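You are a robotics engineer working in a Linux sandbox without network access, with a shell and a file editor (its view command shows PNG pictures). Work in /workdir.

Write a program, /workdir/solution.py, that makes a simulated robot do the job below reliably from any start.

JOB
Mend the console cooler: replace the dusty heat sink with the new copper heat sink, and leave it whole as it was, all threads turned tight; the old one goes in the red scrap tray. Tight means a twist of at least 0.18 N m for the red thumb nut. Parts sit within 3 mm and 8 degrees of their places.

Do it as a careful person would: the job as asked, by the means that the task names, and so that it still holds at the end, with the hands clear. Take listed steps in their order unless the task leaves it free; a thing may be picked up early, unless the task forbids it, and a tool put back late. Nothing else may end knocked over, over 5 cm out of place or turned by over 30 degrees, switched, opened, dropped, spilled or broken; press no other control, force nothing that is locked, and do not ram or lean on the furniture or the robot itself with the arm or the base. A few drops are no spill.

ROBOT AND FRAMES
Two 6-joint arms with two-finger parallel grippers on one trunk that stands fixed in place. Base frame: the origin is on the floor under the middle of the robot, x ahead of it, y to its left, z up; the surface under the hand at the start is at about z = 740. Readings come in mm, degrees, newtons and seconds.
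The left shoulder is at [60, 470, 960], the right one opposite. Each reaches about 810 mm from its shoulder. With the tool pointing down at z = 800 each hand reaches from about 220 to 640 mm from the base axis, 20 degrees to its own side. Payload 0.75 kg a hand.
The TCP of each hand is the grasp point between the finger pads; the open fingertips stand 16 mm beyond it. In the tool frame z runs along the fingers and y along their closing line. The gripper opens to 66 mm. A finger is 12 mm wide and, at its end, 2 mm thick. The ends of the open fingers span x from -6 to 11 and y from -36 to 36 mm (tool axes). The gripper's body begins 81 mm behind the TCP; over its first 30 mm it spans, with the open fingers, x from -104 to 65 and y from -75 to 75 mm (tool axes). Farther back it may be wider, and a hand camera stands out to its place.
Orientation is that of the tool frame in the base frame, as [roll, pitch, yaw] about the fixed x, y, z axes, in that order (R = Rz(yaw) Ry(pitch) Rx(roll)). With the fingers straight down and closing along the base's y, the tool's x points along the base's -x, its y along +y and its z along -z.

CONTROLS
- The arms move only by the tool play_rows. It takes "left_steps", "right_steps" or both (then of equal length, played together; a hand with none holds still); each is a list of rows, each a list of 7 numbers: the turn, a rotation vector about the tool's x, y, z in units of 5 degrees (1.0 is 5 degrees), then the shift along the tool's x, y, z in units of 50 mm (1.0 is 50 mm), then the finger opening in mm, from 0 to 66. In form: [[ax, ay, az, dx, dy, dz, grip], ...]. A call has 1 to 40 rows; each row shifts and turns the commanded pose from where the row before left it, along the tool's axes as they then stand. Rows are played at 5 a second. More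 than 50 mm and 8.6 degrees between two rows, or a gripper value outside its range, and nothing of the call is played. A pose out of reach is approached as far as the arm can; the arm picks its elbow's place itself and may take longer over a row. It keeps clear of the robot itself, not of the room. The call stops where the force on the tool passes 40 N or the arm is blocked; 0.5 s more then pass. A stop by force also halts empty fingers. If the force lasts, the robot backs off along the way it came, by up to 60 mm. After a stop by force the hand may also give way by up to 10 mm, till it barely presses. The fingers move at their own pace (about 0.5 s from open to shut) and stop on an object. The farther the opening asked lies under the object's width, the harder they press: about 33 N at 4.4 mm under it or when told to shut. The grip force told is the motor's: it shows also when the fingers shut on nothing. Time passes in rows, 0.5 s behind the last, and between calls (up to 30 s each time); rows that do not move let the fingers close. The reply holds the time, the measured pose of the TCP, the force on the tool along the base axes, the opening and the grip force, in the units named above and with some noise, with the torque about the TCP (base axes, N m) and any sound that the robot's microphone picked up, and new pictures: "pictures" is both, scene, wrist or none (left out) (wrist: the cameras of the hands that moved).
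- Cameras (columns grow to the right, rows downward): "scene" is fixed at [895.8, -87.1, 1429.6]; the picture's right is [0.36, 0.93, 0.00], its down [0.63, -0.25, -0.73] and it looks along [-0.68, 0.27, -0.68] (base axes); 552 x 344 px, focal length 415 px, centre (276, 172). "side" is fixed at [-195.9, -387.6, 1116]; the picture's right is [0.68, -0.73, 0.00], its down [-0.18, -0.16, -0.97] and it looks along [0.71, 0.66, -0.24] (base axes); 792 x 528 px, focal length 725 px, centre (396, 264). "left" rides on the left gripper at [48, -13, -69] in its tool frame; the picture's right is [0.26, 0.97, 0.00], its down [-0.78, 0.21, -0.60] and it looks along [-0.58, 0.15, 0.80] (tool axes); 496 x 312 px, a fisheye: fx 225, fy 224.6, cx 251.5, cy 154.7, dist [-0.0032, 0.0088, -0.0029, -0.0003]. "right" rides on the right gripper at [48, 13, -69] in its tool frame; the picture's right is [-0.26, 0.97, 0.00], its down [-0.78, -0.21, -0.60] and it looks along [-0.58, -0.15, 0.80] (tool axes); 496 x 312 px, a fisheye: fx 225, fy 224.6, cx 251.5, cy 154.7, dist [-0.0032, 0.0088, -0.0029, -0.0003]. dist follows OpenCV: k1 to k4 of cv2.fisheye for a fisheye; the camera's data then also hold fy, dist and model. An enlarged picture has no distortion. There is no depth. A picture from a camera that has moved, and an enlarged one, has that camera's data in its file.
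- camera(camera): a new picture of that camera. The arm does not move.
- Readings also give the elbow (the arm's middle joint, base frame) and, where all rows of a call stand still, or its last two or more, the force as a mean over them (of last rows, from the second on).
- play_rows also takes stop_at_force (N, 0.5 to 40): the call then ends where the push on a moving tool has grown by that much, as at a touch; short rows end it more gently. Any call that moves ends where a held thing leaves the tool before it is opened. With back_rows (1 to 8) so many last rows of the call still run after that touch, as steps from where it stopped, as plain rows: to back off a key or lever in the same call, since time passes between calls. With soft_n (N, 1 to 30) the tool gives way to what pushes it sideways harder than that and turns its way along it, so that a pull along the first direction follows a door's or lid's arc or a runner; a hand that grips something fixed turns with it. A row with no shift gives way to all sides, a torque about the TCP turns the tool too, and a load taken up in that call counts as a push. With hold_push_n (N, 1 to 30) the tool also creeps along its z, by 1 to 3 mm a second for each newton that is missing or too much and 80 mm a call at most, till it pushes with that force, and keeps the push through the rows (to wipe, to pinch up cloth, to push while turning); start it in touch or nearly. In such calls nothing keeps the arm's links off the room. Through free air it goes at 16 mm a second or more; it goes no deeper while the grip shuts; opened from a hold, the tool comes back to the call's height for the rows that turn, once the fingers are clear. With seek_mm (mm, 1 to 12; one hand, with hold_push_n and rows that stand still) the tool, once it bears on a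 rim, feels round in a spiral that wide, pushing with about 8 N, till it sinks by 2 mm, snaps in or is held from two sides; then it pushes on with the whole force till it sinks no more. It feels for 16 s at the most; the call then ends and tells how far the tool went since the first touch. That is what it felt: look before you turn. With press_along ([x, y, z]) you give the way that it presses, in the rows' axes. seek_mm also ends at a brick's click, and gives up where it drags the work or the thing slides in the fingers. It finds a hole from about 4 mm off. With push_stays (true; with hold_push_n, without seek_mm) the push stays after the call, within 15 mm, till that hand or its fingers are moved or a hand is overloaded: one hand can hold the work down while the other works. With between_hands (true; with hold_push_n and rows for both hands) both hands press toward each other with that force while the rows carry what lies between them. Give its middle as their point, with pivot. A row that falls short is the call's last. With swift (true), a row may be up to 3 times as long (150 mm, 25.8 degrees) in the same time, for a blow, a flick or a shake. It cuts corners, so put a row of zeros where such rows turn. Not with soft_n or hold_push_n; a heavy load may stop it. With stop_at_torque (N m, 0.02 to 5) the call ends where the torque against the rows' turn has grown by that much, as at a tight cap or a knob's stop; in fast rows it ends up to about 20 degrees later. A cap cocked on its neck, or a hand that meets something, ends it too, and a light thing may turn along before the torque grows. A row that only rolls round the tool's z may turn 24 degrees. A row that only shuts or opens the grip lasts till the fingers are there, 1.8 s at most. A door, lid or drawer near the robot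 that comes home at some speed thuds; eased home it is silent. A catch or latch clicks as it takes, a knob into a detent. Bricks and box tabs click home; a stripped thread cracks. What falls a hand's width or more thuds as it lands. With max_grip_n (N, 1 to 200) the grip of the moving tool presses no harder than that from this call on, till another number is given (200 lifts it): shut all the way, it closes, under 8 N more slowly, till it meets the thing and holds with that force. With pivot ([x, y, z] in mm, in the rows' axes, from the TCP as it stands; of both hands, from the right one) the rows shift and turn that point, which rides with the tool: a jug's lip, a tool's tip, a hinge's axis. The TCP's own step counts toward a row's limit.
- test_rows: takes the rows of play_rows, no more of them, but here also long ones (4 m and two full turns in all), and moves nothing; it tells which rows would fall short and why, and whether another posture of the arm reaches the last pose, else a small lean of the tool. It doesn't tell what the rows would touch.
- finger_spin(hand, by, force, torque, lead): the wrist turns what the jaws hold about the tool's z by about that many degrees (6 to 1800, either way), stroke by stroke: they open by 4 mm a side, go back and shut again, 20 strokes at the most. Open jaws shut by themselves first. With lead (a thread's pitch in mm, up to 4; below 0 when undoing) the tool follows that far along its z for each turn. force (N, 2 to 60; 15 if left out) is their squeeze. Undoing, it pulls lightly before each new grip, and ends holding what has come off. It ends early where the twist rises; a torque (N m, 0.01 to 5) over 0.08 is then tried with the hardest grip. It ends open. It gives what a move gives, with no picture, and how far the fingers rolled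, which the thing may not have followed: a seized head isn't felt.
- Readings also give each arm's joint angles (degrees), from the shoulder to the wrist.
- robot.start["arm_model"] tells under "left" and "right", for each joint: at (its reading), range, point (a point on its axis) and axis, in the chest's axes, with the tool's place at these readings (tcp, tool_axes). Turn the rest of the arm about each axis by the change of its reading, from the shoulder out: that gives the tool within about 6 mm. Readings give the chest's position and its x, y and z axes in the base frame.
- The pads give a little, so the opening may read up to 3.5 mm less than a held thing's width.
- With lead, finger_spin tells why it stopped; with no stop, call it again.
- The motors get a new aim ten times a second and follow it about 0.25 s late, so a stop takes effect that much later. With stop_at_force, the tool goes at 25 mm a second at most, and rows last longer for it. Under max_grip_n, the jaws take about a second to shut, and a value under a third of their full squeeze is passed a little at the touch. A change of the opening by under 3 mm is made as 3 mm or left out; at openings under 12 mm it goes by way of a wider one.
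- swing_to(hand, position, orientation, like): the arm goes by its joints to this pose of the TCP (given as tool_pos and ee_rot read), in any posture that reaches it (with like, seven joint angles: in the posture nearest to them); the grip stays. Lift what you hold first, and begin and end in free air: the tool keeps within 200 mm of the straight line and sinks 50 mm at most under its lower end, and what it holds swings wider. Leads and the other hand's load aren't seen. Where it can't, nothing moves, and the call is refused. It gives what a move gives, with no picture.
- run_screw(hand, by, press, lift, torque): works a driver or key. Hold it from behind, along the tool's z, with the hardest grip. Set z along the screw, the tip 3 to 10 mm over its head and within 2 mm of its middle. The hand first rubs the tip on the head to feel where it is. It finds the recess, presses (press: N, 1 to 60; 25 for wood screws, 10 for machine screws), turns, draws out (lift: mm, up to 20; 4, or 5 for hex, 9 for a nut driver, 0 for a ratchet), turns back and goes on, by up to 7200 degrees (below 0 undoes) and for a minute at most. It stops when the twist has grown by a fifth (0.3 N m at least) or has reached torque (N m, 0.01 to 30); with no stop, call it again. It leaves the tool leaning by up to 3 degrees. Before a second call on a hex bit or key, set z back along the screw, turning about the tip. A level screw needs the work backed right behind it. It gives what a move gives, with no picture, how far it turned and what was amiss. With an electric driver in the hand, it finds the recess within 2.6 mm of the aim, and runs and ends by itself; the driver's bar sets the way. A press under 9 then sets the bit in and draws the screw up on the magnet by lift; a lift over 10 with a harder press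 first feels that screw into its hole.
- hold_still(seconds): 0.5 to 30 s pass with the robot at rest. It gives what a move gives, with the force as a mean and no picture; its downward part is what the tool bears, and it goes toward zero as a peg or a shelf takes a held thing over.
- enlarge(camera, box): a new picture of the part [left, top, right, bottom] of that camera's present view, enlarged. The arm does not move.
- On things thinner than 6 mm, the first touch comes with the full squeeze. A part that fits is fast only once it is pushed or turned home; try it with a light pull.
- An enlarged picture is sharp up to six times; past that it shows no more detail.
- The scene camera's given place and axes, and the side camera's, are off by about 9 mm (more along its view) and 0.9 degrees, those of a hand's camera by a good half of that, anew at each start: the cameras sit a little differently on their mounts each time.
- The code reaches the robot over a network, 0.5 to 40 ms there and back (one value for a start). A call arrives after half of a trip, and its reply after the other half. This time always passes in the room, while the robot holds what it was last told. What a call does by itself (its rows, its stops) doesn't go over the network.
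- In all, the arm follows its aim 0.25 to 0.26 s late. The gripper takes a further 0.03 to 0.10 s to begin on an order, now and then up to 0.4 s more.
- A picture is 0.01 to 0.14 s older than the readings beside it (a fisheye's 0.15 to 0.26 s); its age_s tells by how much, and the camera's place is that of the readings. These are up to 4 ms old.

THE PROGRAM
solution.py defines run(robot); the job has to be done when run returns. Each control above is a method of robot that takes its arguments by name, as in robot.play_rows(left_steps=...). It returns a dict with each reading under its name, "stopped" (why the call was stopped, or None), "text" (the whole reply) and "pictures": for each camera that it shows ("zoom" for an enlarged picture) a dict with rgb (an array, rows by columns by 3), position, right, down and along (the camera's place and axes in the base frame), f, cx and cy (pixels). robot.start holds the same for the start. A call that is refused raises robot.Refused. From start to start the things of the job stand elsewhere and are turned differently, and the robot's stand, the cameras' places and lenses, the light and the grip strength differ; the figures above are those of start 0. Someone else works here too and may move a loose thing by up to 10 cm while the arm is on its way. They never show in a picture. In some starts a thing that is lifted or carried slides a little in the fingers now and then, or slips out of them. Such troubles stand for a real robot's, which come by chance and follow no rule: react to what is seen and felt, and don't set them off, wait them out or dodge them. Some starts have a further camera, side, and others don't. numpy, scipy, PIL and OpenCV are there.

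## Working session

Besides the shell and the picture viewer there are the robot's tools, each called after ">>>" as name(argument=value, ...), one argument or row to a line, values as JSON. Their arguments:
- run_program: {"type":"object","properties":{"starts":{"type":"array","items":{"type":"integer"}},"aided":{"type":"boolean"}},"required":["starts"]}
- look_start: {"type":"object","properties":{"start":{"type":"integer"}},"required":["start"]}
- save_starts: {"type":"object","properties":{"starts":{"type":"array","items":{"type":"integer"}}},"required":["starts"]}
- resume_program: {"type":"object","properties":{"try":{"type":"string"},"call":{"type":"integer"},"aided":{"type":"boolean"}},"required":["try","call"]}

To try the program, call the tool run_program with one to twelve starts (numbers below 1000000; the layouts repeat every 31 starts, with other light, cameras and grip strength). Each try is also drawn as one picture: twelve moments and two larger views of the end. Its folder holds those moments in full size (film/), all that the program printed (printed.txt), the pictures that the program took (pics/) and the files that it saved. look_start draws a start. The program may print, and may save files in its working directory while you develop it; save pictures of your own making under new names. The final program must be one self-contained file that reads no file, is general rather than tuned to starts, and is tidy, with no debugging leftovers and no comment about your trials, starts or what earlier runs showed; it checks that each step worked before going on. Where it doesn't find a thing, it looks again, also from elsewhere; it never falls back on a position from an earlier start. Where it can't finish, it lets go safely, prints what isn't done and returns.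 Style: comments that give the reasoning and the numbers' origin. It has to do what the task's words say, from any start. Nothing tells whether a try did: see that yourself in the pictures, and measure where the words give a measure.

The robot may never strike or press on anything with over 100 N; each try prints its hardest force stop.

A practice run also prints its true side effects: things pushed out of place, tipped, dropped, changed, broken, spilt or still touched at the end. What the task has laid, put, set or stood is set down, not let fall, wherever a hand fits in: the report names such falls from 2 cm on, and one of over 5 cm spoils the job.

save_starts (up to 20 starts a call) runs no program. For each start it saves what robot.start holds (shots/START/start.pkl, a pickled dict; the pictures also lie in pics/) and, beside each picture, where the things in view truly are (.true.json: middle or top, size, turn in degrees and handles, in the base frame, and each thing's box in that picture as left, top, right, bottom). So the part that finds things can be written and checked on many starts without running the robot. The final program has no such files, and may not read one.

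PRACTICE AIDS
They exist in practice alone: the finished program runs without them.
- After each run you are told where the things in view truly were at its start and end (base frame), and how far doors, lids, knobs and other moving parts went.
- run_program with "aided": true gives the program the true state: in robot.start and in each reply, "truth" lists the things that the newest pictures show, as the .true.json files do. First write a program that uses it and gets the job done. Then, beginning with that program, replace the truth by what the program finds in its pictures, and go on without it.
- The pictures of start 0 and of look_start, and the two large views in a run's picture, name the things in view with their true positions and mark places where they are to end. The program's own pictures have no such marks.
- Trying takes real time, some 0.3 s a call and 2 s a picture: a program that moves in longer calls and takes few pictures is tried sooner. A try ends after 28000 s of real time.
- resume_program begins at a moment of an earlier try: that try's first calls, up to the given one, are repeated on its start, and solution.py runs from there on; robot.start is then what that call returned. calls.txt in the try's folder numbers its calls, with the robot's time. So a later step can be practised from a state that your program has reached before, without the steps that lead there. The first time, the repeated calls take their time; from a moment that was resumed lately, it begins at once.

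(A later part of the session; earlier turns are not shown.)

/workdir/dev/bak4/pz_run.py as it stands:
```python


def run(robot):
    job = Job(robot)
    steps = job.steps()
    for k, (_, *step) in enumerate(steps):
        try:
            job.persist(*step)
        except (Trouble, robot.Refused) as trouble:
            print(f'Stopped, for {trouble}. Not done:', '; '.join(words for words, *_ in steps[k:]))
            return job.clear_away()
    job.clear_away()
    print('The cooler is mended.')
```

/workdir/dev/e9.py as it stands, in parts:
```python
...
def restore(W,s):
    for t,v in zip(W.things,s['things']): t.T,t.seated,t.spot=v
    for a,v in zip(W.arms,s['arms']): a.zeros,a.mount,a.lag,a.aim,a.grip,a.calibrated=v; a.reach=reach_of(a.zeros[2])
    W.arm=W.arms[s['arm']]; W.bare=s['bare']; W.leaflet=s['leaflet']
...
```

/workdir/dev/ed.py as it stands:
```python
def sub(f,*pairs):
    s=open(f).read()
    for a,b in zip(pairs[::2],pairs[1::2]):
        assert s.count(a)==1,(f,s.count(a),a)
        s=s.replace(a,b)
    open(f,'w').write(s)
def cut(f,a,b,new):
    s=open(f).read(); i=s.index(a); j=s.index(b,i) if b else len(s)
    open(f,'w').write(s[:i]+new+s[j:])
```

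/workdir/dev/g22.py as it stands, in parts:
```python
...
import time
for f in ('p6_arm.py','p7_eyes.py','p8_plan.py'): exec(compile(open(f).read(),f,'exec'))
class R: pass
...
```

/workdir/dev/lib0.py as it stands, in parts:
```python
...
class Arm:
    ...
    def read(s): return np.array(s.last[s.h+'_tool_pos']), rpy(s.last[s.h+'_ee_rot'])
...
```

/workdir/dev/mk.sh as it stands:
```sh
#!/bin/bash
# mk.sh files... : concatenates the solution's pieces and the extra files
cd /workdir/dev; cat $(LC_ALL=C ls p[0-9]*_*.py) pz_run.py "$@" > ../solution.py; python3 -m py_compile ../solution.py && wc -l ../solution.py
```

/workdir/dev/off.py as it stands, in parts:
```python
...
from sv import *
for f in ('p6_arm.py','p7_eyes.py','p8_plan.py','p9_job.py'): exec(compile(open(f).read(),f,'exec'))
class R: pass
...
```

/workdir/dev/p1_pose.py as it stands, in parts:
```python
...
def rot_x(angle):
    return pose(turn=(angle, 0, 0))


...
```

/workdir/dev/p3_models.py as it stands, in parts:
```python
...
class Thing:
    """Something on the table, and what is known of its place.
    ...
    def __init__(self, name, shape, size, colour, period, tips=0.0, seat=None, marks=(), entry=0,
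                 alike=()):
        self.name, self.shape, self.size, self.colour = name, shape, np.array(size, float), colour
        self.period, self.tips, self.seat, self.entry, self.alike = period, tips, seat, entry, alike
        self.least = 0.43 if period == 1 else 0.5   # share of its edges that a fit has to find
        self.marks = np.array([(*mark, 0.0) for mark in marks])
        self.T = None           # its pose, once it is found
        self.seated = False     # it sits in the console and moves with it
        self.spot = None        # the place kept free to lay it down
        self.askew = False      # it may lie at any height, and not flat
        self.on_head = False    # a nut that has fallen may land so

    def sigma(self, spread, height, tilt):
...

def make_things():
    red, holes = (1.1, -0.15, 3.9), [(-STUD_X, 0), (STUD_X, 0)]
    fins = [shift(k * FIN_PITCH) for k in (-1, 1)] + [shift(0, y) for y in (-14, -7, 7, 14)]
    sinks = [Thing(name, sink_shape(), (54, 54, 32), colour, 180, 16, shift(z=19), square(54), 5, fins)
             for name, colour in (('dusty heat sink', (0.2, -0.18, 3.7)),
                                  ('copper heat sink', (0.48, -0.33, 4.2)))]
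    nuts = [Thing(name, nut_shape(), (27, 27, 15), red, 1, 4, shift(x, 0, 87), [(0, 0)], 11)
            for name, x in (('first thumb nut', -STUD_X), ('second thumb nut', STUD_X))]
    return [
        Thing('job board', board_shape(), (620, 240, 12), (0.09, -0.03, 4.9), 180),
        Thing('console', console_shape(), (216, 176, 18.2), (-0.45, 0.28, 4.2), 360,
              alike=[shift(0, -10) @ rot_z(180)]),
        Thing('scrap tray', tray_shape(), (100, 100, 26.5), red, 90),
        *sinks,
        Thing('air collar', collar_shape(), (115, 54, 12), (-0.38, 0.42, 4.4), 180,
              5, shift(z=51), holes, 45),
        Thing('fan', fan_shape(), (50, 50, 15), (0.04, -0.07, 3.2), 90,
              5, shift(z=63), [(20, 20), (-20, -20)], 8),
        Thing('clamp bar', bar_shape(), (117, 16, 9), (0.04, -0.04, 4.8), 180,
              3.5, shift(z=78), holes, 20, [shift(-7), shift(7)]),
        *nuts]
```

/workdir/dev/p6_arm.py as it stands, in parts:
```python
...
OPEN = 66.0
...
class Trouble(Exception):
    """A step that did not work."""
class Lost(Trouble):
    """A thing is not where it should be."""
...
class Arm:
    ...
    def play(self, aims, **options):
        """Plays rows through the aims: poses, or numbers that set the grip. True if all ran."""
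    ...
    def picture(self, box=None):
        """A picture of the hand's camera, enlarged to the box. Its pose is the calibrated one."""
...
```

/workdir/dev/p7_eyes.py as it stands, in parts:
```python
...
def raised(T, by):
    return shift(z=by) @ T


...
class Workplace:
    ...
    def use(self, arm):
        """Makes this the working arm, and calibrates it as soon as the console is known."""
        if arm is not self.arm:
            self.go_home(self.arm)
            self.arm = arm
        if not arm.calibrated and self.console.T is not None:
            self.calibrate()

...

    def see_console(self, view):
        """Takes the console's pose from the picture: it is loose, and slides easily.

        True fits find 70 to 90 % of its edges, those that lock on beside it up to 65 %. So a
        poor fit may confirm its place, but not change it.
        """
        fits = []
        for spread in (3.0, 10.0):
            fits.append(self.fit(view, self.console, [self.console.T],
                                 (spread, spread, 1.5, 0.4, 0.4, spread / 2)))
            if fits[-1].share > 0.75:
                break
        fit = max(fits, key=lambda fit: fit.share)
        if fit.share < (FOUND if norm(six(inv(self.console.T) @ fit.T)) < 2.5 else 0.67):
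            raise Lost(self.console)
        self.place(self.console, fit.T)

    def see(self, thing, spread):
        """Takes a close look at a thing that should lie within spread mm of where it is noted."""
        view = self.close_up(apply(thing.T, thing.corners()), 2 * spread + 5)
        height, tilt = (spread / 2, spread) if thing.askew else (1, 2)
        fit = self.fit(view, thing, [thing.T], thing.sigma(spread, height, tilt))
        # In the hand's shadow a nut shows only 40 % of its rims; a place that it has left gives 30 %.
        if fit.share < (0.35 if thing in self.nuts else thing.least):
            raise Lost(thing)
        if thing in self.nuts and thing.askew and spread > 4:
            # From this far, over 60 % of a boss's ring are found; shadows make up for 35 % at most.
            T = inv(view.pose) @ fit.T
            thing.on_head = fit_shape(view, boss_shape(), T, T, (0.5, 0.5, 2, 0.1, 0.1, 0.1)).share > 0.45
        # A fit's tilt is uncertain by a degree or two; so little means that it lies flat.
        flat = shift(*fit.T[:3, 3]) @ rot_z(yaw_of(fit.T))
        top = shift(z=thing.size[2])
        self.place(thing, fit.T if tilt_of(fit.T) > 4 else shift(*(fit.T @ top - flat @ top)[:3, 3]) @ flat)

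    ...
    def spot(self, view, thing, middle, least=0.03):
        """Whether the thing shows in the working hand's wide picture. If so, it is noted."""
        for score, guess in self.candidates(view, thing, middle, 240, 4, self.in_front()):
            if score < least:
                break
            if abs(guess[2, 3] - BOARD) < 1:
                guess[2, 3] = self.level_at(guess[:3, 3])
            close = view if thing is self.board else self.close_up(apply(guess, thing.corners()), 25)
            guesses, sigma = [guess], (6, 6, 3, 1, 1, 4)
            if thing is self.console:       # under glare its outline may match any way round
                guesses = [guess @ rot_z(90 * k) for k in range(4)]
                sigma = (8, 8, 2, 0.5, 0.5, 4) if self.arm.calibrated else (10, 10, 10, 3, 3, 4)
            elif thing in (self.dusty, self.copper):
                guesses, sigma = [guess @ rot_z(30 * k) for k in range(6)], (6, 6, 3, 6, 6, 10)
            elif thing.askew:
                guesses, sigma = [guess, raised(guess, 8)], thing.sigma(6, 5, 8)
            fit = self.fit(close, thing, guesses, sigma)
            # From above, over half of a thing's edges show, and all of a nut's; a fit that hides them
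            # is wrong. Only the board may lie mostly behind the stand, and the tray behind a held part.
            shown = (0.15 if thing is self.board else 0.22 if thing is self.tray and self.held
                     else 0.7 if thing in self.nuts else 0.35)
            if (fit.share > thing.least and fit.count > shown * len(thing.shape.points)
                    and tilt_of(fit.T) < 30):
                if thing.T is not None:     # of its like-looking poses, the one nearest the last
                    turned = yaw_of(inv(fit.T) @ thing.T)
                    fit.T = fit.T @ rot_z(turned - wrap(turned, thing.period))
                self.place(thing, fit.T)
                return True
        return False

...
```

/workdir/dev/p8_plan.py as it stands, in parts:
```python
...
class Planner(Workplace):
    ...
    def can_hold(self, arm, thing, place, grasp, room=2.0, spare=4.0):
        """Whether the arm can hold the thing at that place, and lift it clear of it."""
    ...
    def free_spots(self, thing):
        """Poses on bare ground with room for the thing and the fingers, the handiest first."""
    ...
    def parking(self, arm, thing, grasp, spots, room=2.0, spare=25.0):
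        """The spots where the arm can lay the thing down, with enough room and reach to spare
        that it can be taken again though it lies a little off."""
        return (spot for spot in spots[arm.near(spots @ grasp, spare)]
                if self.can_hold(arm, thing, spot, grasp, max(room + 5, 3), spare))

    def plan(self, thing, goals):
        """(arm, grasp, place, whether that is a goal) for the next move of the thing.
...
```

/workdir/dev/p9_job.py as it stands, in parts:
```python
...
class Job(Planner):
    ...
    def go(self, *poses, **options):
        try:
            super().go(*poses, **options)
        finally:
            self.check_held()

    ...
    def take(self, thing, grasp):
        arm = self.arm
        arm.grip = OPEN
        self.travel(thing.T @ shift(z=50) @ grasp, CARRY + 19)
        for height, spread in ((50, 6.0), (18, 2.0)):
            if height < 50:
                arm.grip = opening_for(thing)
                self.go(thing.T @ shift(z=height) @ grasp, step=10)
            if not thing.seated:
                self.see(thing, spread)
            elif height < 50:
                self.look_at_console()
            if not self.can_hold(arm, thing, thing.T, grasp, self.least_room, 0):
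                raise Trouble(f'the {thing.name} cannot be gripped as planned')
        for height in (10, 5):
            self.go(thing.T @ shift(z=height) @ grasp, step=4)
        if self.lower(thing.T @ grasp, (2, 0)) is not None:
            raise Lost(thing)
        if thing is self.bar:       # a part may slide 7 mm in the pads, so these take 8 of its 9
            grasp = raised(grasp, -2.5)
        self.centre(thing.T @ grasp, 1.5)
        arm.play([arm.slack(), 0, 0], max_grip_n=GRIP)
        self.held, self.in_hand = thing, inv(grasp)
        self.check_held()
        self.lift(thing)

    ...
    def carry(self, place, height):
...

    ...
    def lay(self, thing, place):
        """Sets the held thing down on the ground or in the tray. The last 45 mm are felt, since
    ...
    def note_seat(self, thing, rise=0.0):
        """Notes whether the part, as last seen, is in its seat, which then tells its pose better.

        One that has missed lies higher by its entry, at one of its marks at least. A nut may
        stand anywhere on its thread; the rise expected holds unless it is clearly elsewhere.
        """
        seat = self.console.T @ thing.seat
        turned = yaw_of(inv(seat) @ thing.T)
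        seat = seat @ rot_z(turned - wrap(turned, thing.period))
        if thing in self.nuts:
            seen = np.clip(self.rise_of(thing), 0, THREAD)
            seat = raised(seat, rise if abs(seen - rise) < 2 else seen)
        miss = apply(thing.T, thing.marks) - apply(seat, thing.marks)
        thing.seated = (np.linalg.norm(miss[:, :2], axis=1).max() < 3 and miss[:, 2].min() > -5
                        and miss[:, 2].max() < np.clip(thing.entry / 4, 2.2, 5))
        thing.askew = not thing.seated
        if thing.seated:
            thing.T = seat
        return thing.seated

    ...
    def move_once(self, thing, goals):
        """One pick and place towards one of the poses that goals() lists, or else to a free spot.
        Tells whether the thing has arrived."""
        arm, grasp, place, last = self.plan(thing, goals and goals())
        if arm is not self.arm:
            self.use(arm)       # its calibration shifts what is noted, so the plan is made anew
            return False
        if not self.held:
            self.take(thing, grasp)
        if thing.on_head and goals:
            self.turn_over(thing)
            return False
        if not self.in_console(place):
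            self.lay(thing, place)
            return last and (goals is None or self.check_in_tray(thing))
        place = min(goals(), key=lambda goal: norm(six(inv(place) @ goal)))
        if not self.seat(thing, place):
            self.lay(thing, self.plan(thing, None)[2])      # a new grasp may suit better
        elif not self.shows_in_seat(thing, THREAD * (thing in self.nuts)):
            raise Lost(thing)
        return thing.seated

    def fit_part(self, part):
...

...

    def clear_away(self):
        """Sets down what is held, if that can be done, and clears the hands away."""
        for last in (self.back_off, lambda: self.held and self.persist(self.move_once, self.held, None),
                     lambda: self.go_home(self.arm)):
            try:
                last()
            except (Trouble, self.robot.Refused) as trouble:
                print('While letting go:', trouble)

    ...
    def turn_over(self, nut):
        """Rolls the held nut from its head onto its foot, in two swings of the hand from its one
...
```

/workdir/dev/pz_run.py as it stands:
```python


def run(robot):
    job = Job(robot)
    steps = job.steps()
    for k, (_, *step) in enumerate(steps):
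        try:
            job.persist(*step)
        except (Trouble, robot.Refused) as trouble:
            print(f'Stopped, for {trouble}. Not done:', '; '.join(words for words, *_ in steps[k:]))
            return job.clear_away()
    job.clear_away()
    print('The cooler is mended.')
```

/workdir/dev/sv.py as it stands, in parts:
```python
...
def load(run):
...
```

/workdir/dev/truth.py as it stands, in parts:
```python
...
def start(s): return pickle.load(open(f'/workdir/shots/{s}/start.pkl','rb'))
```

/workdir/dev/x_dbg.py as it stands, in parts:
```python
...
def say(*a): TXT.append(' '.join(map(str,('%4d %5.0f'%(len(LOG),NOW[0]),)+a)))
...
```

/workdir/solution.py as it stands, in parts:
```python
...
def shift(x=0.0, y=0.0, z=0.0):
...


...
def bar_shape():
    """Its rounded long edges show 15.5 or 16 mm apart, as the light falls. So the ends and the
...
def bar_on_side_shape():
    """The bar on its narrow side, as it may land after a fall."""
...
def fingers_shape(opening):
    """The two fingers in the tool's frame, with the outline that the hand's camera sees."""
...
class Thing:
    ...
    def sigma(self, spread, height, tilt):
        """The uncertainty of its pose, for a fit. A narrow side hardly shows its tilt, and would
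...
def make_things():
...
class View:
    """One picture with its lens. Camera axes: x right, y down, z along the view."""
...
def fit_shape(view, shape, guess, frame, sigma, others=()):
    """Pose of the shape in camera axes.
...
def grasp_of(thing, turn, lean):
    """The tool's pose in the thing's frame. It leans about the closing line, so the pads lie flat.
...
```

```bash
cd /workdir/dev; cat > g41.py <<'E'
import sys,json,glob,pickle; sys.path.insert(0,'/workdir')
from solution import *
F,S=bar_shape(),bar_on_side_shape()
th=[t for t in make_things() if t.name=='clamp bar'][0]
def best(view,shape,h,guesses,sig,o):
    f=max((fit_shape(view,shape,T,T@shift(z=h),sig,o) for T in guesses),key=lambda f:f.share)
    for _ in range(2): f=max((fit_shape(view,shape,f.T@m,f.T@m@shift(z=h),np.minimum(sig,2.5),o) for m in (np.eye(4),*th.alike)),key=lambda f:f.share)
    return f
R=[]
for f in sorted(glob.glob('/workdir/runs/05[0-5]_*/log.pkl'))[int(sys.argv[1])::2]:
    L=pickle.load(open(f,'rb'))
    for ft in L['fits']:
        if ft['name']!='clamp bar' or ft['pose'] is None: continue
        W=ft['pose']@ft['T']
        if W[2,3]>815 and ft['share']>0.6: continue
        if ft['share']>0.75 and ft['T'][2,3]<200 and len(R)%3: R.append(None); continue
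        p=dict(L['pics'][ft['pic']][1]); p['rgb']=cv2.imdecode(p['rgb'],1); v=View(p)
        o=[(fingers_shape(ft['opening']),inv(ft['mount']),1.5)]
        s=best(v,S,16,[ft['T'],ft['T']@shift(z=-7)],th.sigma(6,5,8),o)
        R.append((round(ft['share'],2),round(s.share,2),s.count,int(ft['T'][2,3]),f.split('/')[3][-8:]))
R=[r for r in R if r]
print('flat good',len(R),'side shares',np.sort([r[1] for r in R if r[0]>=0.7]).tolist()[-12:])
print(sorted([r for r in R if r[0]<0.7],key=lambda r:-r[1])[:22])
E
(python3 g41.py 0 > /tmp/a0 &  python3 g41.py 1 > /tmp/a1; wait); cat /tmp/a0 /tmp/a1
```

```text
flat good 56 side shares [0.85, 0.86, 0.86, 0.86, 0.86, 0.86, 0.86, 0.87, 0.87, 0.87, 0.88, 0.88]
[(0.37, 0.71, 247, 386, 'start369'), (0.52, 0.51, 233, 191, 'start369'), (0.49, 0.48, 233, 239, 'start369'), (0.48, 0.47, 169, 462, 'start369'), (0.35, 0.47, 211, 419, 'start369'), (0.41, 0.46, 233, 444, 'start369'), (0.39, 0.45, 233, 338, 'start369'), (0.48, 0.45, 233, 275, 'start369'), (0.34, 0.44, 206, 412, 'start369'), (0.43, 0.44, 233, 330, 'start369'), (0.34, 0.44, 263, 321, 'start369'), (0.44, 0.44, 233, 478, 'start369'), (0.25, 0.4, 222, 432, 'start369'), (0.42, 0.4, 233, 313, 'start369'), (0.48, 0.39, 233, 271, 'start369'), (0.42, 0.39, 233, 364, 'start369'), (0.3, 0.36, 233, 336, 'start369'), (0.34, 0.36, 233, 348, 'start369'), (0.36, 0.35, 233, 441, 'start369'), (0.36, 0.34, 233, 467, 'start369'), (0.42, 0.34, 229, 373, 'start369'), (0.31, 0.32, 233, 364, 'start369')]
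flat good 26 side shares [0.86, 0.86, 0.86, 0.86, 0.86, 0.87, 0.87, 0.87, 0.87, 0.87, 0.87, 0.87]
[]
```

```bash
cd /workdir/dev; python3 - <<'E'
exec(open('ed.py').read())
sub('p3_models.py','''        self.on_head = False    # a nut that has fallen may land so
''','''        self.on_head = False    # a nut that has fallen may land so,
        self.on_side = False    # and the bar so
''','''def make_things():''','''class Bar(Thing):
    def lies(self, on_side):
        self.on_side, self.shape = on_side, bar_on_side_shape() if on_side else bar_shape()
        self.size[1:] = (9, 16) if on_side else (16, 9)


def make_things():''','''        Thing('clamp bar', bar_shape(), (117, 16, 9), (0.04, -0.04, 4.8), 180,
              3.5,''','''        Bar('clamp bar', bar_shape(), (117, 16, 9), (0.04, -0.04, 4.8), 180,
            3.5,''')
sub('p7_eyes.py','''    def see_console(self, view):''','''    def fit_loose(self, view, thing, guesses, sigma):
        """The same for a thing that may have fallen. Of a bar on its side, the flat shape finds half
        of its edges at most, and the other over 70 %. But that also suits a flat bar, so it comes last."""
        if thing is not self.bar or not thing.askew:
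            return self.fit(view, thing, guesses, sigma)
        thing.lies(on_side=False)
        flat = self.fit(view, thing, guesses, sigma)
        if flat.share < 0.6:
            thing.lies(on_side=True)
            fit = self.fit(view, thing, guesses, sigma)
            if fit.share > 0.62:
                return fit
            thing.lies(on_side=False)
        return flat

    def see_console(self, view):''',
'fit = self.fit(view, thing, [thing.T], thing.sigma(spread, height, tilt))','fit = self.fit_loose(view, thing, [thing.T], thing.sigma(spread, height, tilt))',
'fit = self.fit(close, thing, guesses, sigma)','fit = self.fit_loose(close, thing, guesses, sigma)')
sub('p9_job.py','''        if thing is self.bar:       # a part may slide 7 mm in the pads, so these take 8 of its 9
            grasp = raised(grasp, -2.5)
''','''        # A part may slide 7 mm in the pads, so these take 8.5 of the bar's 9. On its side it is
        # taken by its upper 6 mm, which leaves the fingers room to tilt it.
        if thing is self.bar:
            grasp = raised(grasp, 6.5 if thing.on_side else -3)
''','''and miss[:, 2].max() < np.clip(thing.entry / 4, 2.2, 5))''','''and miss[:, 2].max() < np.clip(thing.entry / 4, 2.2, 5) and not thing.on_side)''',
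'''        if thing.on_head and goals:
            self.turn_over(thing)
            return False
''','''        if goals and (thing.on_head or thing.on_side):
            (self.turn_over if thing.on_head else self.tip_over)(thing)
            return False
''','''    def clear_away(self):''','''    def tip_over(self, bar):
        """Lays the bar, held on its side, flat. It is set down on an edge, 36 degrees aslant, and
        topples from 29 on."""
        arm, grasp, aslant = self.arm, inv(self.in_hand), shift(0, 8) @ rot_x(36) @ shift(0, 4.5)
        place = next((spot for spot in self.parking(arm, bar, grasp, self.free_spots(bar))
                      if self.can_hold(arm, bar, spot @ aslant, grasp, 6, 10)), None)
        if place is None:
            raise Trouble(f'there is no room to lay the {bar.name} flat')
        self.lay(bar, place @ aslant)
        bar.T, bar.askew = place, True          # so the next grasp looks how it lies
        bar.lies(on_side=False)

    def clear_away(self):''')
E
cat > x_side.py <<'E'

# ---- development only: the bar is dropped on purpose ----
_st=Job.steps; RND=np.random.default_rng(int(time.time())); _tip=Job.tip_over
def bar_truth():
    t=TRUTH.get('now') or []; t=t['things'] if isinstance(t,dict) else t
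    return [(np.round(x['centre']).tolist(),round(x['yaw']),round(x['tilt'])) for x in t if 'clamp' in x['name']]
DROPPED=[False]
def drop(W):
    if DROPPED[0]: DROPPED[0]=False; say('FOUND',bar_truth(),W.bar.on_side); return True
    b=W.bar
    arm,grasp,place,last=W.plan(b,None)
    if arm is not W.arm: W.use(arm); return False
    if not W.held: W.take(b,grasp)
    tilt,h=RND.uniform(45,62),RND.uniform(25,90); g=inv(W.in_hand); a=shift(z=h)@rot_x(tilt)
    place=next((s for s in W.parking(arm,b,g,W.free_spots(b)) if W.can_hold(arm,b,s@a,g,6,10)),None)
    if place is None: say('NO DROP'); W.lay(b,W.plan(b,None)[2]); return True
    W.carry(place@a,0); W.held=None; b.T=place; arm.play([OPEN,OPEN]); W.go(raised(arm.tool,30),step=8)
    say('DROP tilt %.0f h %.0f'%(tilt,h)); DROPPED[0]=True; raise Lost(b)
def refit(W):
    return W.fit_part(W.bar) if W.bar.on_side or REFIT[0] else True
REFIT=[False]
def step2(W):
    if W.bar.on_side: REFIT[0]=True
    r=refit(W)
    if r: REFIT[0]=False
    return r
def st_(W):
    s=_st(W)[:3]
    for k in range(12): s+=[('drop %d'%k,drop,W),('in %d'%k,step2,W)]
    return s
Job.steps=st_
def tip_(W,b):
    say('TIP OVER',W.in_hand[:3,3].round(1))
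    try: _tip(W,b)
    finally: W.arm.picture((100,0,400,300)); say('TIPPED',bar_truth(),b.T[:3,3].round())
Job.tip_over=tip_
E
./mk.sh x_dbg.py x_side.py e9.py; awk 'length>109' p[0-9]*_*.py
```

```text
2208 ../solution.py
```

>>> run_program(
  starts=[454,455,456,457],
  aided=true,
)

```text
start 454: the program ran to its end; ended at 877 s after 699 calls; force stops 0; side effects: none; picture: runs/058_start454/film.png
truly, at the start (base frame, mm): open games console middle [366.0, 26.0, 801.0], turned -94.0 degrees; copper heat sink middle [431.0, -177.0, 768.0], turned 122.0 degrees; blue air collar middle [371.0, 26.0, 813.0], turned -94.0 degrees; processor fan middle [371.0, 26.0, 822.0], turned -94.0 degrees; clamp bar middle [371.0, 26.0, 834.0], turned -94.0 degrees; red thumb nut middle [374.0, 74.0, 846.0], turned -94.0 degrees; red thumb nut middle [367.0, -22.0, 846.0], turned -94.0 degrees; dusty heat sink middle [371.0, 26.0, 787.0], turned -94.0 degrees; scrap tray top [411.0, 225.0, 756.0], turned -92.0 degrees; beige job board middle [347.0, -18.0, 746.0], turned -92.0 degrees; red scrap tray middle [411.0, 225.0, 766.0], turned -92.0 degrees; console cooler leaflet middle [628.0, -9.0, 873.0], turned -97.0 degrees
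truly, at the end (base frame, mm): open games console middle [365.0, 25.0, 801.0], turned -95.0 degrees; copper heat sink middle [431.0, -177.0, 768.0], turned 122.0 degrees; blue air collar middle [370.0, 24.0, 813.0], turned -95.0 degrees; processor fan middle [370.0, 24.0, 822.0], turned -94.0 degrees; clamp bar middle [503.0, 133.0, 744.0], turned -93.0 degrees; red thumb nut middle [304.0, 347.0, 747.0], turned 142.0 degrees; red thumb nut middle [328.0, -133.0, 759.0], turned 75.0 degrees; dusty heat sink middle [370.0, 24.0, 787.0], turned -95.0 degrees; scrap tray top [411.0, 225.0, 756.0], turned -92.0 degrees; red scrap tray middle [411.0, 225.0, 766.0], turned -92.0 degrees
done
cpu 63.4937128

start 455: the program ran to its end; ended at 914 s after 696 calls; force stops 0; side effects: none; picture: runs/058_start455/film.png
truly, at the start (base frame, mm): open games console middle [368.0, 25.0, 801.0], turned -94.0 degrees; copper heat sink middle [356.0, -146.0, 768.0], turned 162.0 degrees; blue air collar middle [373.0, 25.0, 813.0], turned -94.0 degrees; processor fan middle [373.0, 25.0, 822.0], turned -94.0 degrees; clamp bar middle [373.0, 25.0, 834.0], turned -94.0 degrees; red thumb nut middle [376.0, 73.0, 846.0], turned -94.0 degrees; red thumb nut middle [369.0, -23.0, 846.0], turned -94.0 degrees; dusty heat sink middle [373.0, 25.0, 787.0], turned -94.0 degrees; scrap tray top [416.0, 243.0, 756.0], turned -91.0 degrees; beige job board middle [357.0, -1.0, 746.0], turned -91.0 degrees; red scrap tray middle [416.0, 243.0, 766.0], turned -91.0 degrees; console cooler leaflet middle [637.0, -20.0, 873.0], turned -97.0 degrees
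truly, at the end (base frame, mm): open games console middle [367.0, 24.0, 801.0], turned -95.0 degrees; copper heat sink middle [356.0, -146.0, 768.0], turned 162.0 degrees; blue air collar middle [372.0, 24.0, 813.0], turned -95.0 degrees; processor fan middle [372.0, 24.0, 822.0], turned -95.0 degrees; clamp bar middle [377.0, 355.0, 744.0], turned -1.0 degrees; red thumb nut middle [513.0, 113.0, 747.0], turned -34.0 degrees; red thumb nut middle [438.0, -142.0, 759.0], turned 147.0 degrees; dusty heat sink middle [372.0, 24.0, 787.0], turned -95.0 degrees; scrap tray top [416.0, 243.0, 756.0], turned -91.0 degrees; red scrap tray middle [416.0, 243.0, 766.0], turned -91.0 degrees
done
cpu 99.264045809

start 456: the program ran to its end; ended at 961 s after 693 calls; force stops 0; side effects: none; picture: runs/058_start456/film.png
truly, at the start (base frame, mm): open games console middle [357.0, 28.0, 801.0], turned -87.0 degrees; copper heat sink middle [464.0, -182.0, 768.0], turned 62.0 degrees; blue air collar middle [362.0, 28.0, 813.0], turned -87.0 degrees; processor fan middle [362.0, 28.0, 822.0], turned -87.0 degrees; clamp bar middle [362.0, 28.0, 834.0], turned -87.0 degrees; red thumb nut middle [359.0, 76.0, 846.0], turned -87.0 degrees; red thumb nut middle [365.0, -20.0, 846.0], turned -87.0 degrees; dusty heat sink middle [362.0, 28.0, 787.0], turned -87.0 degrees; scrap tray top [420.0, 281.0, 756.0], turned -89.0 degrees; red scrap tray middle [420.0, 281.0, 766.0], turned -89.0 degrees; beige job board middle [367.0, 36.0, 746.0], turned -89.0 degrees; console cooler leaflet middle [663.0, 105.0, 873.0], turned -93.0 degrees
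truly, at the end (base frame, mm): open games console middle [357.0, 29.0, 801.0], turned -86.0 degrees; copper heat sink middle [464.0, -182.0, 768.0], turned 62.0 degrees; blue air collar middle [362.0, 29.0, 813.0], turned -86.0 degrees; processor fan middle [362.0, 29.0, 822.0], turned -86.0 degrees; clamp bar middle [531.0, 313.0, 744.0], turned -89.0 degrees; red thumb nut middle [389.0, 191.0, 759.0], turned 65.0 degrees; red thumb nut middle [406.0, -127.0, 759.0], turned 98.0 degrees; dusty heat sink middle [362.0, 29.0, 787.0], turned -86.0 degrees; scrap tray top [420.0, 282.0, 756.0], turned -89.0 degrees; red scrap tray middle [420.0, 282.0, 766.0], turned -89.0 degrees
done
cpu 150.67750307100002

start 457: the program ran to its end; ended at 965 s after 701 calls; force stops 0; side effects: none; picture: runs/058_start457/film.png
truly, at the start (base frame, mm): open games console middle [373.0, 37.0, 801.0], turned -87.0 degrees; copper heat sink middle [484.0, -210.0, 768.0], turned -79.0 degrees; blue air collar middle [378.0, 37.0, 813.0], turned -87.0 degrees; processor fan middle [378.0, 37.0, 822.0], turned -87.0 degrees; clamp bar middle [378.0, 37.0, 834.0], turned -87.0 degrees; red thumb nut middle [375.0, 85.0, 846.0], turned -87.0 degrees; red thumb nut middle [380.0, -11.0, 846.0], turned -87.0 degrees; dusty heat sink middle [378.0, 37.0, 787.0], turned -87.0 degrees; scrap tray top [464.0, 298.0, 756.0], turned -95.0 degrees; beige job board middle [388.0, 58.0, 746.0], turned -95.0 degrees; red scrap tray middle [464.0, 298.0, 766.0], turned -95.0 degrees; console cooler leaflet middle [698.0, 96.0, 873.0], turned -82.0 degrees
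truly, at the end (base frame, mm): open games console middle [371.0, 35.0, 801.0], turned -88.0 degrees; copper heat sink middle [484.0, -210.0, 768.0], turned -79.0 degrees; blue air collar middle [377.0, 35.0, 813.0], turned -88.0 degrees; processor fan middle [377.0, 34.0, 822.0], turned -88.0 degrees; clamp bar middle [413.0, 419.0, 744.0], turned -5.0 degrees; red thumb nut middle [491.0, 114.0, 759.0], turned 154.0 degrees; red thumb nut middle [447.0, -114.0, 759.0], turned 63.0 degrees; dusty heat sink middle [376.0, 35.0, 787.0], turned -88.0 degrees; scrap tray top [464.0, 298.0, 756.0], turned -95.0 degrees; red scrap tray middle [464.0, 298.0, 766.0], turned -95.0 degrees
done
cpu 148.715768889
```

```bash
cd /workdir/runs; for d in 058_*; do echo $d; grep -E 'DROP|FOUND|TIP' $d/log.txt | cut -c6-100 | paste - - | cut -c1-150; done
```

```text
058_start454
  441 NO DROP	  480 NO DROP
  517 NO DROP	  553 NO DROP
  589 NO DROP	  626 NO DROP
  664 NO DROP	  700 NO DROP
  736 NO DROP	  774 NO DROP
  810 NO DROP	  849 NO DROP
058_start455
  458 NO DROP	  499 NO DROP
  538 NO DROP	  576 NO DROP
  615 NO DROP	  653 NO DROP
  691 NO DROP	  731 NO DROP
  770 NO DROP	  809 NO DROP
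  847 NO DROP	  885 NO DROP
058_start456
  450 NO DROP	  496 NO DROP
  539 NO DROP	  582 NO DROP
  626 NO DROP	  668 NO DROP
  712 NO DROP	  754 NO DROP
  797 NO DROP	  840 NO DROP
  883 NO DROP	  927 NO DROP
058_start457
  468 NO DROP	  513 NO DROP
  554 NO DROP	  597 NO DROP
  639 NO DROP	  680 NO DROP
  722 NO DROP	  765 NO DROP
  806 NO DROP	  849 NO DROP
  891 NO DROP	  934 NO DROP
```

```bash
cd /workdir/dev; sed -i 's/W.parking(arm,b,g,W.free_spots(b))/W.parking(arm,b,raised(g,4),W.free_spots(b))/' x_side.py; ./mk.sh x_dbg.py x_side.py e9.py; cat > g42.py <<'E'
import sys,glob,pickle,time; sys.path.insert(0,'/workdir')
from solution import *
import solution
seen=set()
for f in sorted(glob.glob('/workdir/runs/05[2-5]_*/states.pkl'),reverse=True):
    n=int(f.split('start')[1].split('/')[0]); lay=n%31
    if lay in seen or lay%2!=int(sys.argv[1]): continue
    S=pickle.load(open(f,'rb'))
    if 'fit the clamp bar' not in S: continue
    seen.add(lay)
    class R: pass
    r=R(); r.start=pickle.load(open(sorted(glob.glob('/workdir/shots/*/start.pkl'))[0],'rb'))
    W=Job(r); restore(W,S['fit the clamp bar'][1]); b=W.bar; out=[]
    b.lies(True); W.held=b
    for arm in W.arms:
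        if not arm.calibrated: continue
        W.arm=arm
        for turn,lean in ((0,0),(0,15)):
            grasp=raised(grasp_of(b,turn,lean),6.5); aslant=shift(0, 8) @ rot_x(36) @ shift(0, 4.5); t0=time.time()
            place = next((spot for spot in W.parking(arm, b, grasp, W.free_spots(b)) if W.can_hold(arm, b, spot @ aslant, grasp, 6, 10)), None)
            out.append((arm.side[0],lean,None if place is None else place[:2,3].round().astype(int).tolist(),'%.1fs'%(time.time()-t0)))
    print(lay,*out)
E
(python3 g42.py 0 > /tmp/a0 2>&1 &  python3 g42.py 1 > /tmp/a1 2>&1; wait); cat /tmp/a0 /tmp/a1 | tr -d "'" | sort -n
```

```text
2208 ../solution.py
0 (l, 0, [533, 360], 1.0s) (l, 15, [540, 320], 0.5s) (r, 0, [344, -54], 0.3s) (r, 15, [344, -54], 0.3s)
1 (r, 0, [297, -613], 1.3s) (r, 15, [262, -250], 0.3s)
2 (l, 0, [370, 158], 0.2s) (l, 15, [370, 158], 0.2s) (r, 0, [394, -254], 0.2s) (r, 15, [394, -254], 0.2s)
3 (r, 0, [301, -606], 0.5s) (r, 15, [302, -595], 0.4s)
4 (l, 0, [381, 408], 0.3s) (l, 15, [413, 408], 0.4s) (r, 0, [384, -144], 0.3s) (r, 15, [360, -136], 0.3s)
5 (r, 0, [249, -679], 0.6s) (r, 15, [231, -663], 0.6s)
6 (r, 0, [331, -583], 0.5s) (r, 15, [303, -566], 0.4s)
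7 (r, 0, [297, -537], 1.2s) (r, 15, [297, -537], 1.3s)
9 (l, 0, [514, 306], 0.4s) (l, 15, [516, 282], 0.3s) (r, 0, [364, -93], 0.3s) (r, 15, [364, -93], 0.3s)
10 (r, 0, [301, -603], 2.2s) (r, 15, [301, -591], 2.1s)
11 (l, 0, [472, 444], 0.5s) (l, 15, [589, 395], 1.0s) (r, 0, [415, -169], 0.2s) (r, 15, [398, -176], 0.2s)
12 (l, 0, [323, 261], 0.3s) (l, 15, [323, 261], 0.3s) (r, 0, [375, -96], 0.3s) (r, 15, [375, -96], 0.3s)
13 (l, 0, [516, 464], 0.8s) (l, 15, [603, 428], 0.6s)
14 (l, 0, [387, 397], 1.2s) (l, 15, [566, 298], 0.7s) (r, 0, [323, -149], 0.3s) (r, 15, [339, -141], 0.3s)
15 (l, 0, [523, 374], 0.5s) (l, 15, [421, 401], 0.4s) (r, 0, [326, -81], 0.3s) (r, 15, [326, -81], 0.3s)
16 (l, 0, [283, 234], 0.3s) (l, 15, [491, 339], 0.3s) (r, 0, [348, -162], 0.3s) (r, 15, [348, -162], 0.3s)
17 (r, 0, None, 0.4s) (r, 15, None, 0.4s)
18 (l, 0, [416, 210], 0.4s) (l, 15, [440, 210], 0.3s) (r, 0, [455, -102], 0.3s) (r, 15, [431, -102], 0.3s)
19 (l, 0, [398, 425], 0.7s) (l, 15, [406, 409], 0.4s) (r, 0, [398, -79], 0.3s) (r, 15, [398, -79], 0.3s)
20 (l, 0, [452, 361], 0.3s) (l, 15, [596, 356], 0.3s) (r, 0, [313, -178], 0.2s) (r, 15, [313, -178], 0.2s)
22 (l, 0, [538, 422], 0.3s) (l, 15, [411, 193], 0.3s) (r, 0, [337, -162], 0.2s) (r, 15, [337, -162], 0.2s)
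25 (r, 0, [399, -652], 0.5s) (r, 15, [376, -630], 0.3s)
27 (l, 0, [269, 188], 0.3s) (l, 15, [499, 273], 0.3s) (r, 0, [321, -275], 0.3s) (r, 15, [321, -275], 0.3s)
28 (l, 0, [315, 237], 0.2s) (l, 15, [583, 416], 0.9s) (r, 0, [343, -178], 0.3s) (r, 15, [358, -169], 0.2s)
29 (l, 0, [533, 194], 0.4s) (l, 15, [606, 407], 0.4s) (r, 0, [383, -186], 0.3s) (r, 15, [383, -186], 0.3s)
30 (l, 0, [485, 93], 0.3s) (l, 15, None, 0.4s) (r, 0, [289, -349], 0.3s) (r, 15, [291, -360], 0.3s)
```

```bash
cd /workdir/dev; sed -e 's/W.free_spots(b)) if/W.free_spots(b), -2, 8) if/; s/grasp, 6, 10/grasp, 4, 6/; s/lay%2!=int(sys.argv\[1\])/lay not in (17,30,1,10)/' g42.py > g43.py; python3 g43.py 0 | tr -d "'"
```

```text
10 (r, 0, [301, -603], 2.4s) (r, 15, [279, -590], 2.1s)
1 (r, 0, [292, -607], 1.4s) (r, 15, [262, -250], 0.3s)
17 (r, 0, [489, -275], 0.2s) (r, 15, None, 0.4s)
30 (l, 0, [493, 78], 0.3s) (l, 15, [507, 97], 0.4s) (r, 0, [289, -349], 0.4s) (r, 15, [291, -360], 0.4s)
```

```bash
cd /workdir/dev; python3 - <<'E'
exec(open('ed.py').read())
sub('p9_job.py','self.free_spots(bar))\n                      if self.can_hold(arm, bar, spot @ aslant, grasp, 6, 10))','self.free_spots(bar), 0, 8)\n                      if self.can_hold(arm, bar, spot @ aslant, grasp, 4, 6))')
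E
sed -i 's/parking(arm, b, grasp, W.free_spots(b), -2, 8)/parking(arm, b, grasp, W.free_spots(b), 0, 8)/' g43.py; ./mk.sh x_dbg.py x_side.py e9.py; python3 g43.py 0 | tr -d "'"
sed -e 's/b.lies(True); //; s/raised(grasp_of(b,turn,lean),6.5); aslant=.*; t0/raised(grasp_of(b,turn,lean),-3); aslant=shift(z=25+4*lean)@rot_x(55); t0/; s/parking(arm, b, grasp,/parking(arm, b, raised(grasp,4),/; s/(17,30,1,10)/(20,22,27,28)/' g43.py > g44.py; python3 g44.py 0 | tr -d "'"
```

```text
2208 ../solution.py
10 (r, 0, [301, -603], 2.4s) (r, 15, [273, -595], 2.1s)
1 (r, 0, [292, -607], 1.3s) (r, 15, [262, -250], 0.3s)
17 (r, 0, [489, -275], 0.2s) (r, 15, None, 0.4s)
30 (l, 0, [493, 78], 0.3s) (l, 15, [507, 97], 0.4s) (r, 0, [289, -349], 0.4s) (r, 15, [291, -360], 0.4s)
27 (l, 0, [498, 321], 0.6s) (l, 15, [515, 282], 0.3s) (r, 0, [321, -275], 0.2s) (r, 15, [321, -275], 0.2s)
22 (l, 0, [530, 430], 0.3s) (l, 15, [411, 185], 0.2s) (r, 0, [345, -177], 0.3s) (r, 15, [353, -169], 0.2s)
28 (l, 0, [567, 423], 0.8s) (l, 15, [315, 237], 0.2s) (r, 0, [343, -178], 0.2s) (r, 15, [327, -179], 0.3s)
20 (l, 0, [628, 363], 0.4s) (l, 15, [628, 363], 0.5s) (r, 0, [313, -178], 0.2s) (r, 15, [313, -178], 0.2s)
```

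>>> run_program(
  starts=[454,456,459,461],
  aided=true,
)

```text
start 454: the program ran to its end; ended at 1234 s after 810 calls; force stops 0; side effects: none; picture: runs/059_start454/film.png
truly, at the start (base frame, mm): open games console middle [366.0, 26.0, 801.0], turned -94.0 degrees; copper heat sink middle [431.0, -177.0, 768.0], turned 122.0 degrees; blue air collar middle [371.0, 26.0, 813.0], turned -94.0 degrees; processor fan middle [371.0, 26.0, 822.0], turned -94.0 degrees; clamp bar middle [371.0, 26.0, 834.0], turned -94.0 degrees; red thumb nut middle [374.0, 74.0, 846.0], turned -94.0 degrees; red thumb nut middle [367.0, -22.0, 846.0], turned -94.0 degrees; dusty heat sink middle [371.0, 26.0, 787.0], turned -94.0 degrees; scrap tray top [411.0, 225.0, 756.0], turned -92.0 degrees; beige job board middle [347.0, -18.0, 746.0], turned -92.0 degrees; red scrap tray middle [411.0, 225.0, 766.0], turned -92.0 degrees; console cooler leaflet middle [628.0, -9.0, 873.0], turned -97.0 degrees
truly, at the end (base frame, mm): 
Trying again: the clamp bar is not where it was
Trying again: the clamp bar is not where it was
Trying again: the clamp bar is not where it was
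Trying again: the clamp bar is not where it was
Trying again: the clamp bar is not where it was
Trying again: the clamp bar is not where it was
Trying again: the clamp bar is not where it was
Trying again: the clamp bar is not where it was
Trying again: the clamp bar is not where it was
Trying again: the clamp bar is not where it was
Trying again: the clamp bar is not where it was
Trying again: the clamp bar is not where it was
Trying again: the clamp bar is not where it was
Trying again: the left arm fell short
Trying again: the clamp bar is not where it was
Trying again: the clamp bar cannot be gripped as planned
Trying again: the clamp bar is not where it was
Trying again: the clamp bar is not where it was
done
cpu 155.94051346

start 456: the program ran to its end; ended at 766 s after 460 calls; force stops 0; side effects: none; picture: runs/059_start456/film.png
truly, at the start (base frame, mm): open games console middle [357.0, 28.0, 801.0], turned -87.0 degrees; copper heat sink middle [464.0, -182.0, 768.0], turned 62.0 degrees; blue air collar middle [362.0, 28.0, 813.0], turned -87.0 degrees; processor fan middle [362.0, 28.0, 822.0], turned -87.0 degrees; clamp bar middle [362.0, 28.0, 834.0], turned -87.0 degrees; red thumb nut middle [359.0, 76.0, 846.0], turned -87.0 degrees; red thumb nut middle [365.0, -20.0, 846.0], turned -87.0 degrees; dusty heat sink middle [362.0, 28.0, 787.0], turned -87.0 degrees; scrap tray top [420.0, 281.0, 756.0], turned -89.0 degrees; red scrap tray middle [420.0, 281.0, 766.0], turned -89.0 degrees; beige job board middle [367.0, 36.0, 746.0], turned -89.0 degrees; console cooler leaflet middle [663.0, 105.0, 873.0], turned -93.0 degrees
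truly, at the end (base frame, mm): open games console middle [357.0, 27.0, 801.0], turned -87.0 degrees; copper heat sink middle [464.0, -182.0, 768.0], turned 62.0 degrees; blue air collar middle [362.0, 28.0, 813.0], turned -87.0 degrees; processor fan middle [362.0, 27.0, 822.0], turned -87.0 degrees; clamp bar middle [495.0, 295.0, 744.0], turned -88.0 degrees; red thumb nut middle [310.0, 285.0, 759.0], turned 96.0 degrees; red thumb nut middle [396.0, -127.0, 759.0], turned -78.0 degrees; dusty heat sink middle [362.0, 28.0, 787.0], turned -87.0 degrees; scrap tray top [420.0, 281.0, 756.0], turned -89.0 degrees; red scrap tray middle [420.0, 281.0, 766.0], turned -89.0 degrees; console cooler leaflet middle [663.0, 105.0, 873.0], turned -93.0 degrees; beige job board middle [367.0, 36.0, 746.0], turned -89.0 degrees
Trying again: the clamp bar is not where it was
Trying again: the clamp bar is not where it was
Trying again: the clamp bar is not where it was
Trying again: the clamp bar is not where it was
Trying again: the left arm fell short
Trying again: the clamp bar is not where it was
Trying again: the clamp bar is not where it was
Trying again: the clamp bar is not where it was
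Trying again: the clamp bar is not where it was
Trying again: the clamp bar is not where it was
Trying again: the clamp bar is not where it was
Trying again: the clamp bar is not where it was
Trying again: the clamp bar is not where it was
Trying again: the clamp bar is not where it was
drop 4
say('  plan',t.name,o[0].side,'lean %.0f'%(180-tilt_of(o[1])),o[2][:3,3].round(),'%.0f'%yaw_of(o[2]),o[3]); return o
  File "solution.py", line 1506, in plan
    raise Trouble(f'there is no place for the {thing.name}') if self.held else Lost(thing)
<run_path>.Lost: the clamp bar is not where it was

cpu 138.98084764499998

start 459: the program ran to its end; ended at 980 s after 639 calls; force stops 0; side effects: none; picture: runs/059_start459/film.png
truly, at the start (base frame, mm): open games console middle [351.0, -133.0, 801.0], turned -138.0 degrees; copper heat sink middle [244.0, -445.0, 768.0], turned 140.0 degrees; blue air collar middle [355.0, -136.0, 813.0], turned -138.0 degrees; processor fan middle [355.0, -136.0, 822.0], turned -138.0 degrees; clamp bar middle [355.0, -136.0, 834.0], turned -138.0 degrees; red thumb nut middle [390.0, -104.0, 846.0], turned -138.0 degrees; red thumb nut middle [319.0, -169.0, 846.0], turned -138.0 degrees; dusty heat sink middle [355.0, -136.0, 787.0], turned -138.0 degrees; scrap tray top [540.0, -41.0, 756.0], turned -134.0 degrees; red scrap tray middle [540.0, -41.0, 766.0], turned -134.0 degrees; beige job board middle [332.0, -181.0, 746.0], turned -134.0 degrees; console cooler leaflet middle [569.0, -383.0, 873.0], turned -134.0 degrees
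truly, at the end (base frame, mm): open games console middle [351.0, -133.0, 801.0], turned -138.0 degrees; copper heat sink middle [244.0, -445.0, 768.0], turned 140.0 degrees; blue air collar middle [355.0, -137.0, 813.0], turned -138.0 degrees; processor fan middle [355.0, -137.0, 822.0], turned -138.0 degrees; clamp bar middle [459.0, -297.0, 744.0], turned -135.0 degrees; red thumb nut middle [393.0, -375.0, 747.0], turned 111.0 degrees; red thumb nut middle [343.0, -417.0, 747.0], turned 112.0 degrees; dusty heat sink middle [355.0, -137.0, 787.0], turned -138.0 degrees; scrap tray top [540.0, -41.0, 756.0], turned -134.0 degrees; console cooler leaflet middle [588.0, -397.0, 873.0], turned -133.0 degrees; beige job board middle [331.0, -181.0, 746.0], turned -134.0 degrees
Trying again: the clamp bar is not where it was
Trying again: the clamp bar is not where it was
Trying again: the right arm fell short
Trying again: the right arm fell short
Trying again: the clamp bar is not where it was
Trying again: the right arm fell short
Trying again: the right arm fell short
Trying again: the right arm fell short
Trying again: the clamp bar is not where it was
Trying again: the clamp bar is not where it was
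Trying again: the right arm fell short
Trying again: the clamp bar is not where it was
Trying again: the clamp bar is not where it was
Trying again: the right arm fell short
Trying again: the right arm fell short
Trying again: the right arm fell short
Trying again: the right arm fell short
Trying again: the clamp bar is not where it was
Trying again: the right arm fell short
Trying again: the clamp bar is not where it was
Trying again: the right arm fell short
Trying again: the clamp bar is not where it was
Trying again: the clamp bar is not where it was
Trying again: the clamp bar is not where it was
done
cpu 138.160848136

start 461: the program ran to its end; ended at 538 s after 349 calls; force stops 0; side effects: none; picture: runs/059_start461/film.png
truly, at the start (base frame, mm): open games console middle [344.0, -25.0, 801.0], turned -94.0 degrees; copper heat sink middle [445.0, -221.0, 768.0], turned -3.0 degrees; blue air collar middle [349.0, -25.0, 813.0], turned -94.0 degrees; processor fan middle [349.0, -25.0, 822.0], turned -94.0 degrees; clamp bar middle [349.0, -25.0, 834.0], turned -94.0 degrees; red thumb nut middle [352.0, 23.0, 846.0], turned -94.0 degrees; red thumb nut middle [345.0, -73.0, 846.0], turned -94.0 degrees; dusty heat sink middle [349.0, -25.0, 787.0], turned -94.0 degrees; scrap tray top [398.0, 238.0, 756.0], turned -89.0 degrees; beige job board middle [348.0, -8.0, 746.0], turned -89.0 degrees; red scrap tray middle [398.0, 238.0, 766.0], turned -89.0 degrees; console cooler leaflet middle [643.0, -23.0, 873.0], turned -89.0 degrees
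truly, at the end (base frame, mm): open games console middle [343.0, -25.0, 801.0], turned -94.0 degrees; copper heat sink middle [445.0, -221.0, 768.0], turned -3.0 degrees; blue air collar middle [348.0, -26.0, 813.0], turned -94.0 degrees; processor fan middle [348.0, -26.0, 822.0], turned -94.0 degrees; clamp bar middle [332.0, -333.0, 744.0], turned -178.0 degrees; red thumb nut middle [430.0, 138.0, 759.0], turned 69.0 degrees; red thumb nut middle [507.0, -106.0, 747.0], turned 163.0 degrees; dusty heat sink middle [348.0, -26.0, 787.0], turned -94.0 degrees; scrap tray top [398.0, 238.0, 756.0], turned -89.0 degrees; red scrap tray middle [398.0, 238.0, 766.0], turned -89.0 degrees; beige job board middle [348.0, -8.0, 746.0], turned -89.0 degrees; console cooler leaflet middle [643.0, -23.0, 873.0], turned -89.0 degrees
Trying again: the clamp bar is not where it was
Trying again: the clamp bar cannot be gripped as planned
Trying again: the clamp bar is not where it was
Trying again: the clamp bar cannot be gripped as planned
Trying again: the clamp bar is not where it was
Trying again: the clamp bar cannot be gripped as planned
Trying again: the clamp bar is not where it was
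Trying again: the clamp bar cannot be gripped as planned
Trying again: the clamp bar is not where it was
Trying again: the clamp bar cannot be gripped as planned
drop 1
say('  plan',t.name,o[0].side,'lean %.0f'%(180-tilt_of(o[1])),o[2][:3,3].round(),'%.0f'%yaw_of(o[2]),o[3]); return o
  File "solution.py", line 1506, in plan
    raise Trouble(f'there is no place for the {thing.name}') if self.held else Lost(thing)
<run_path>.Lost: the clamp bar is not where it was

cpu 63.223781855
```

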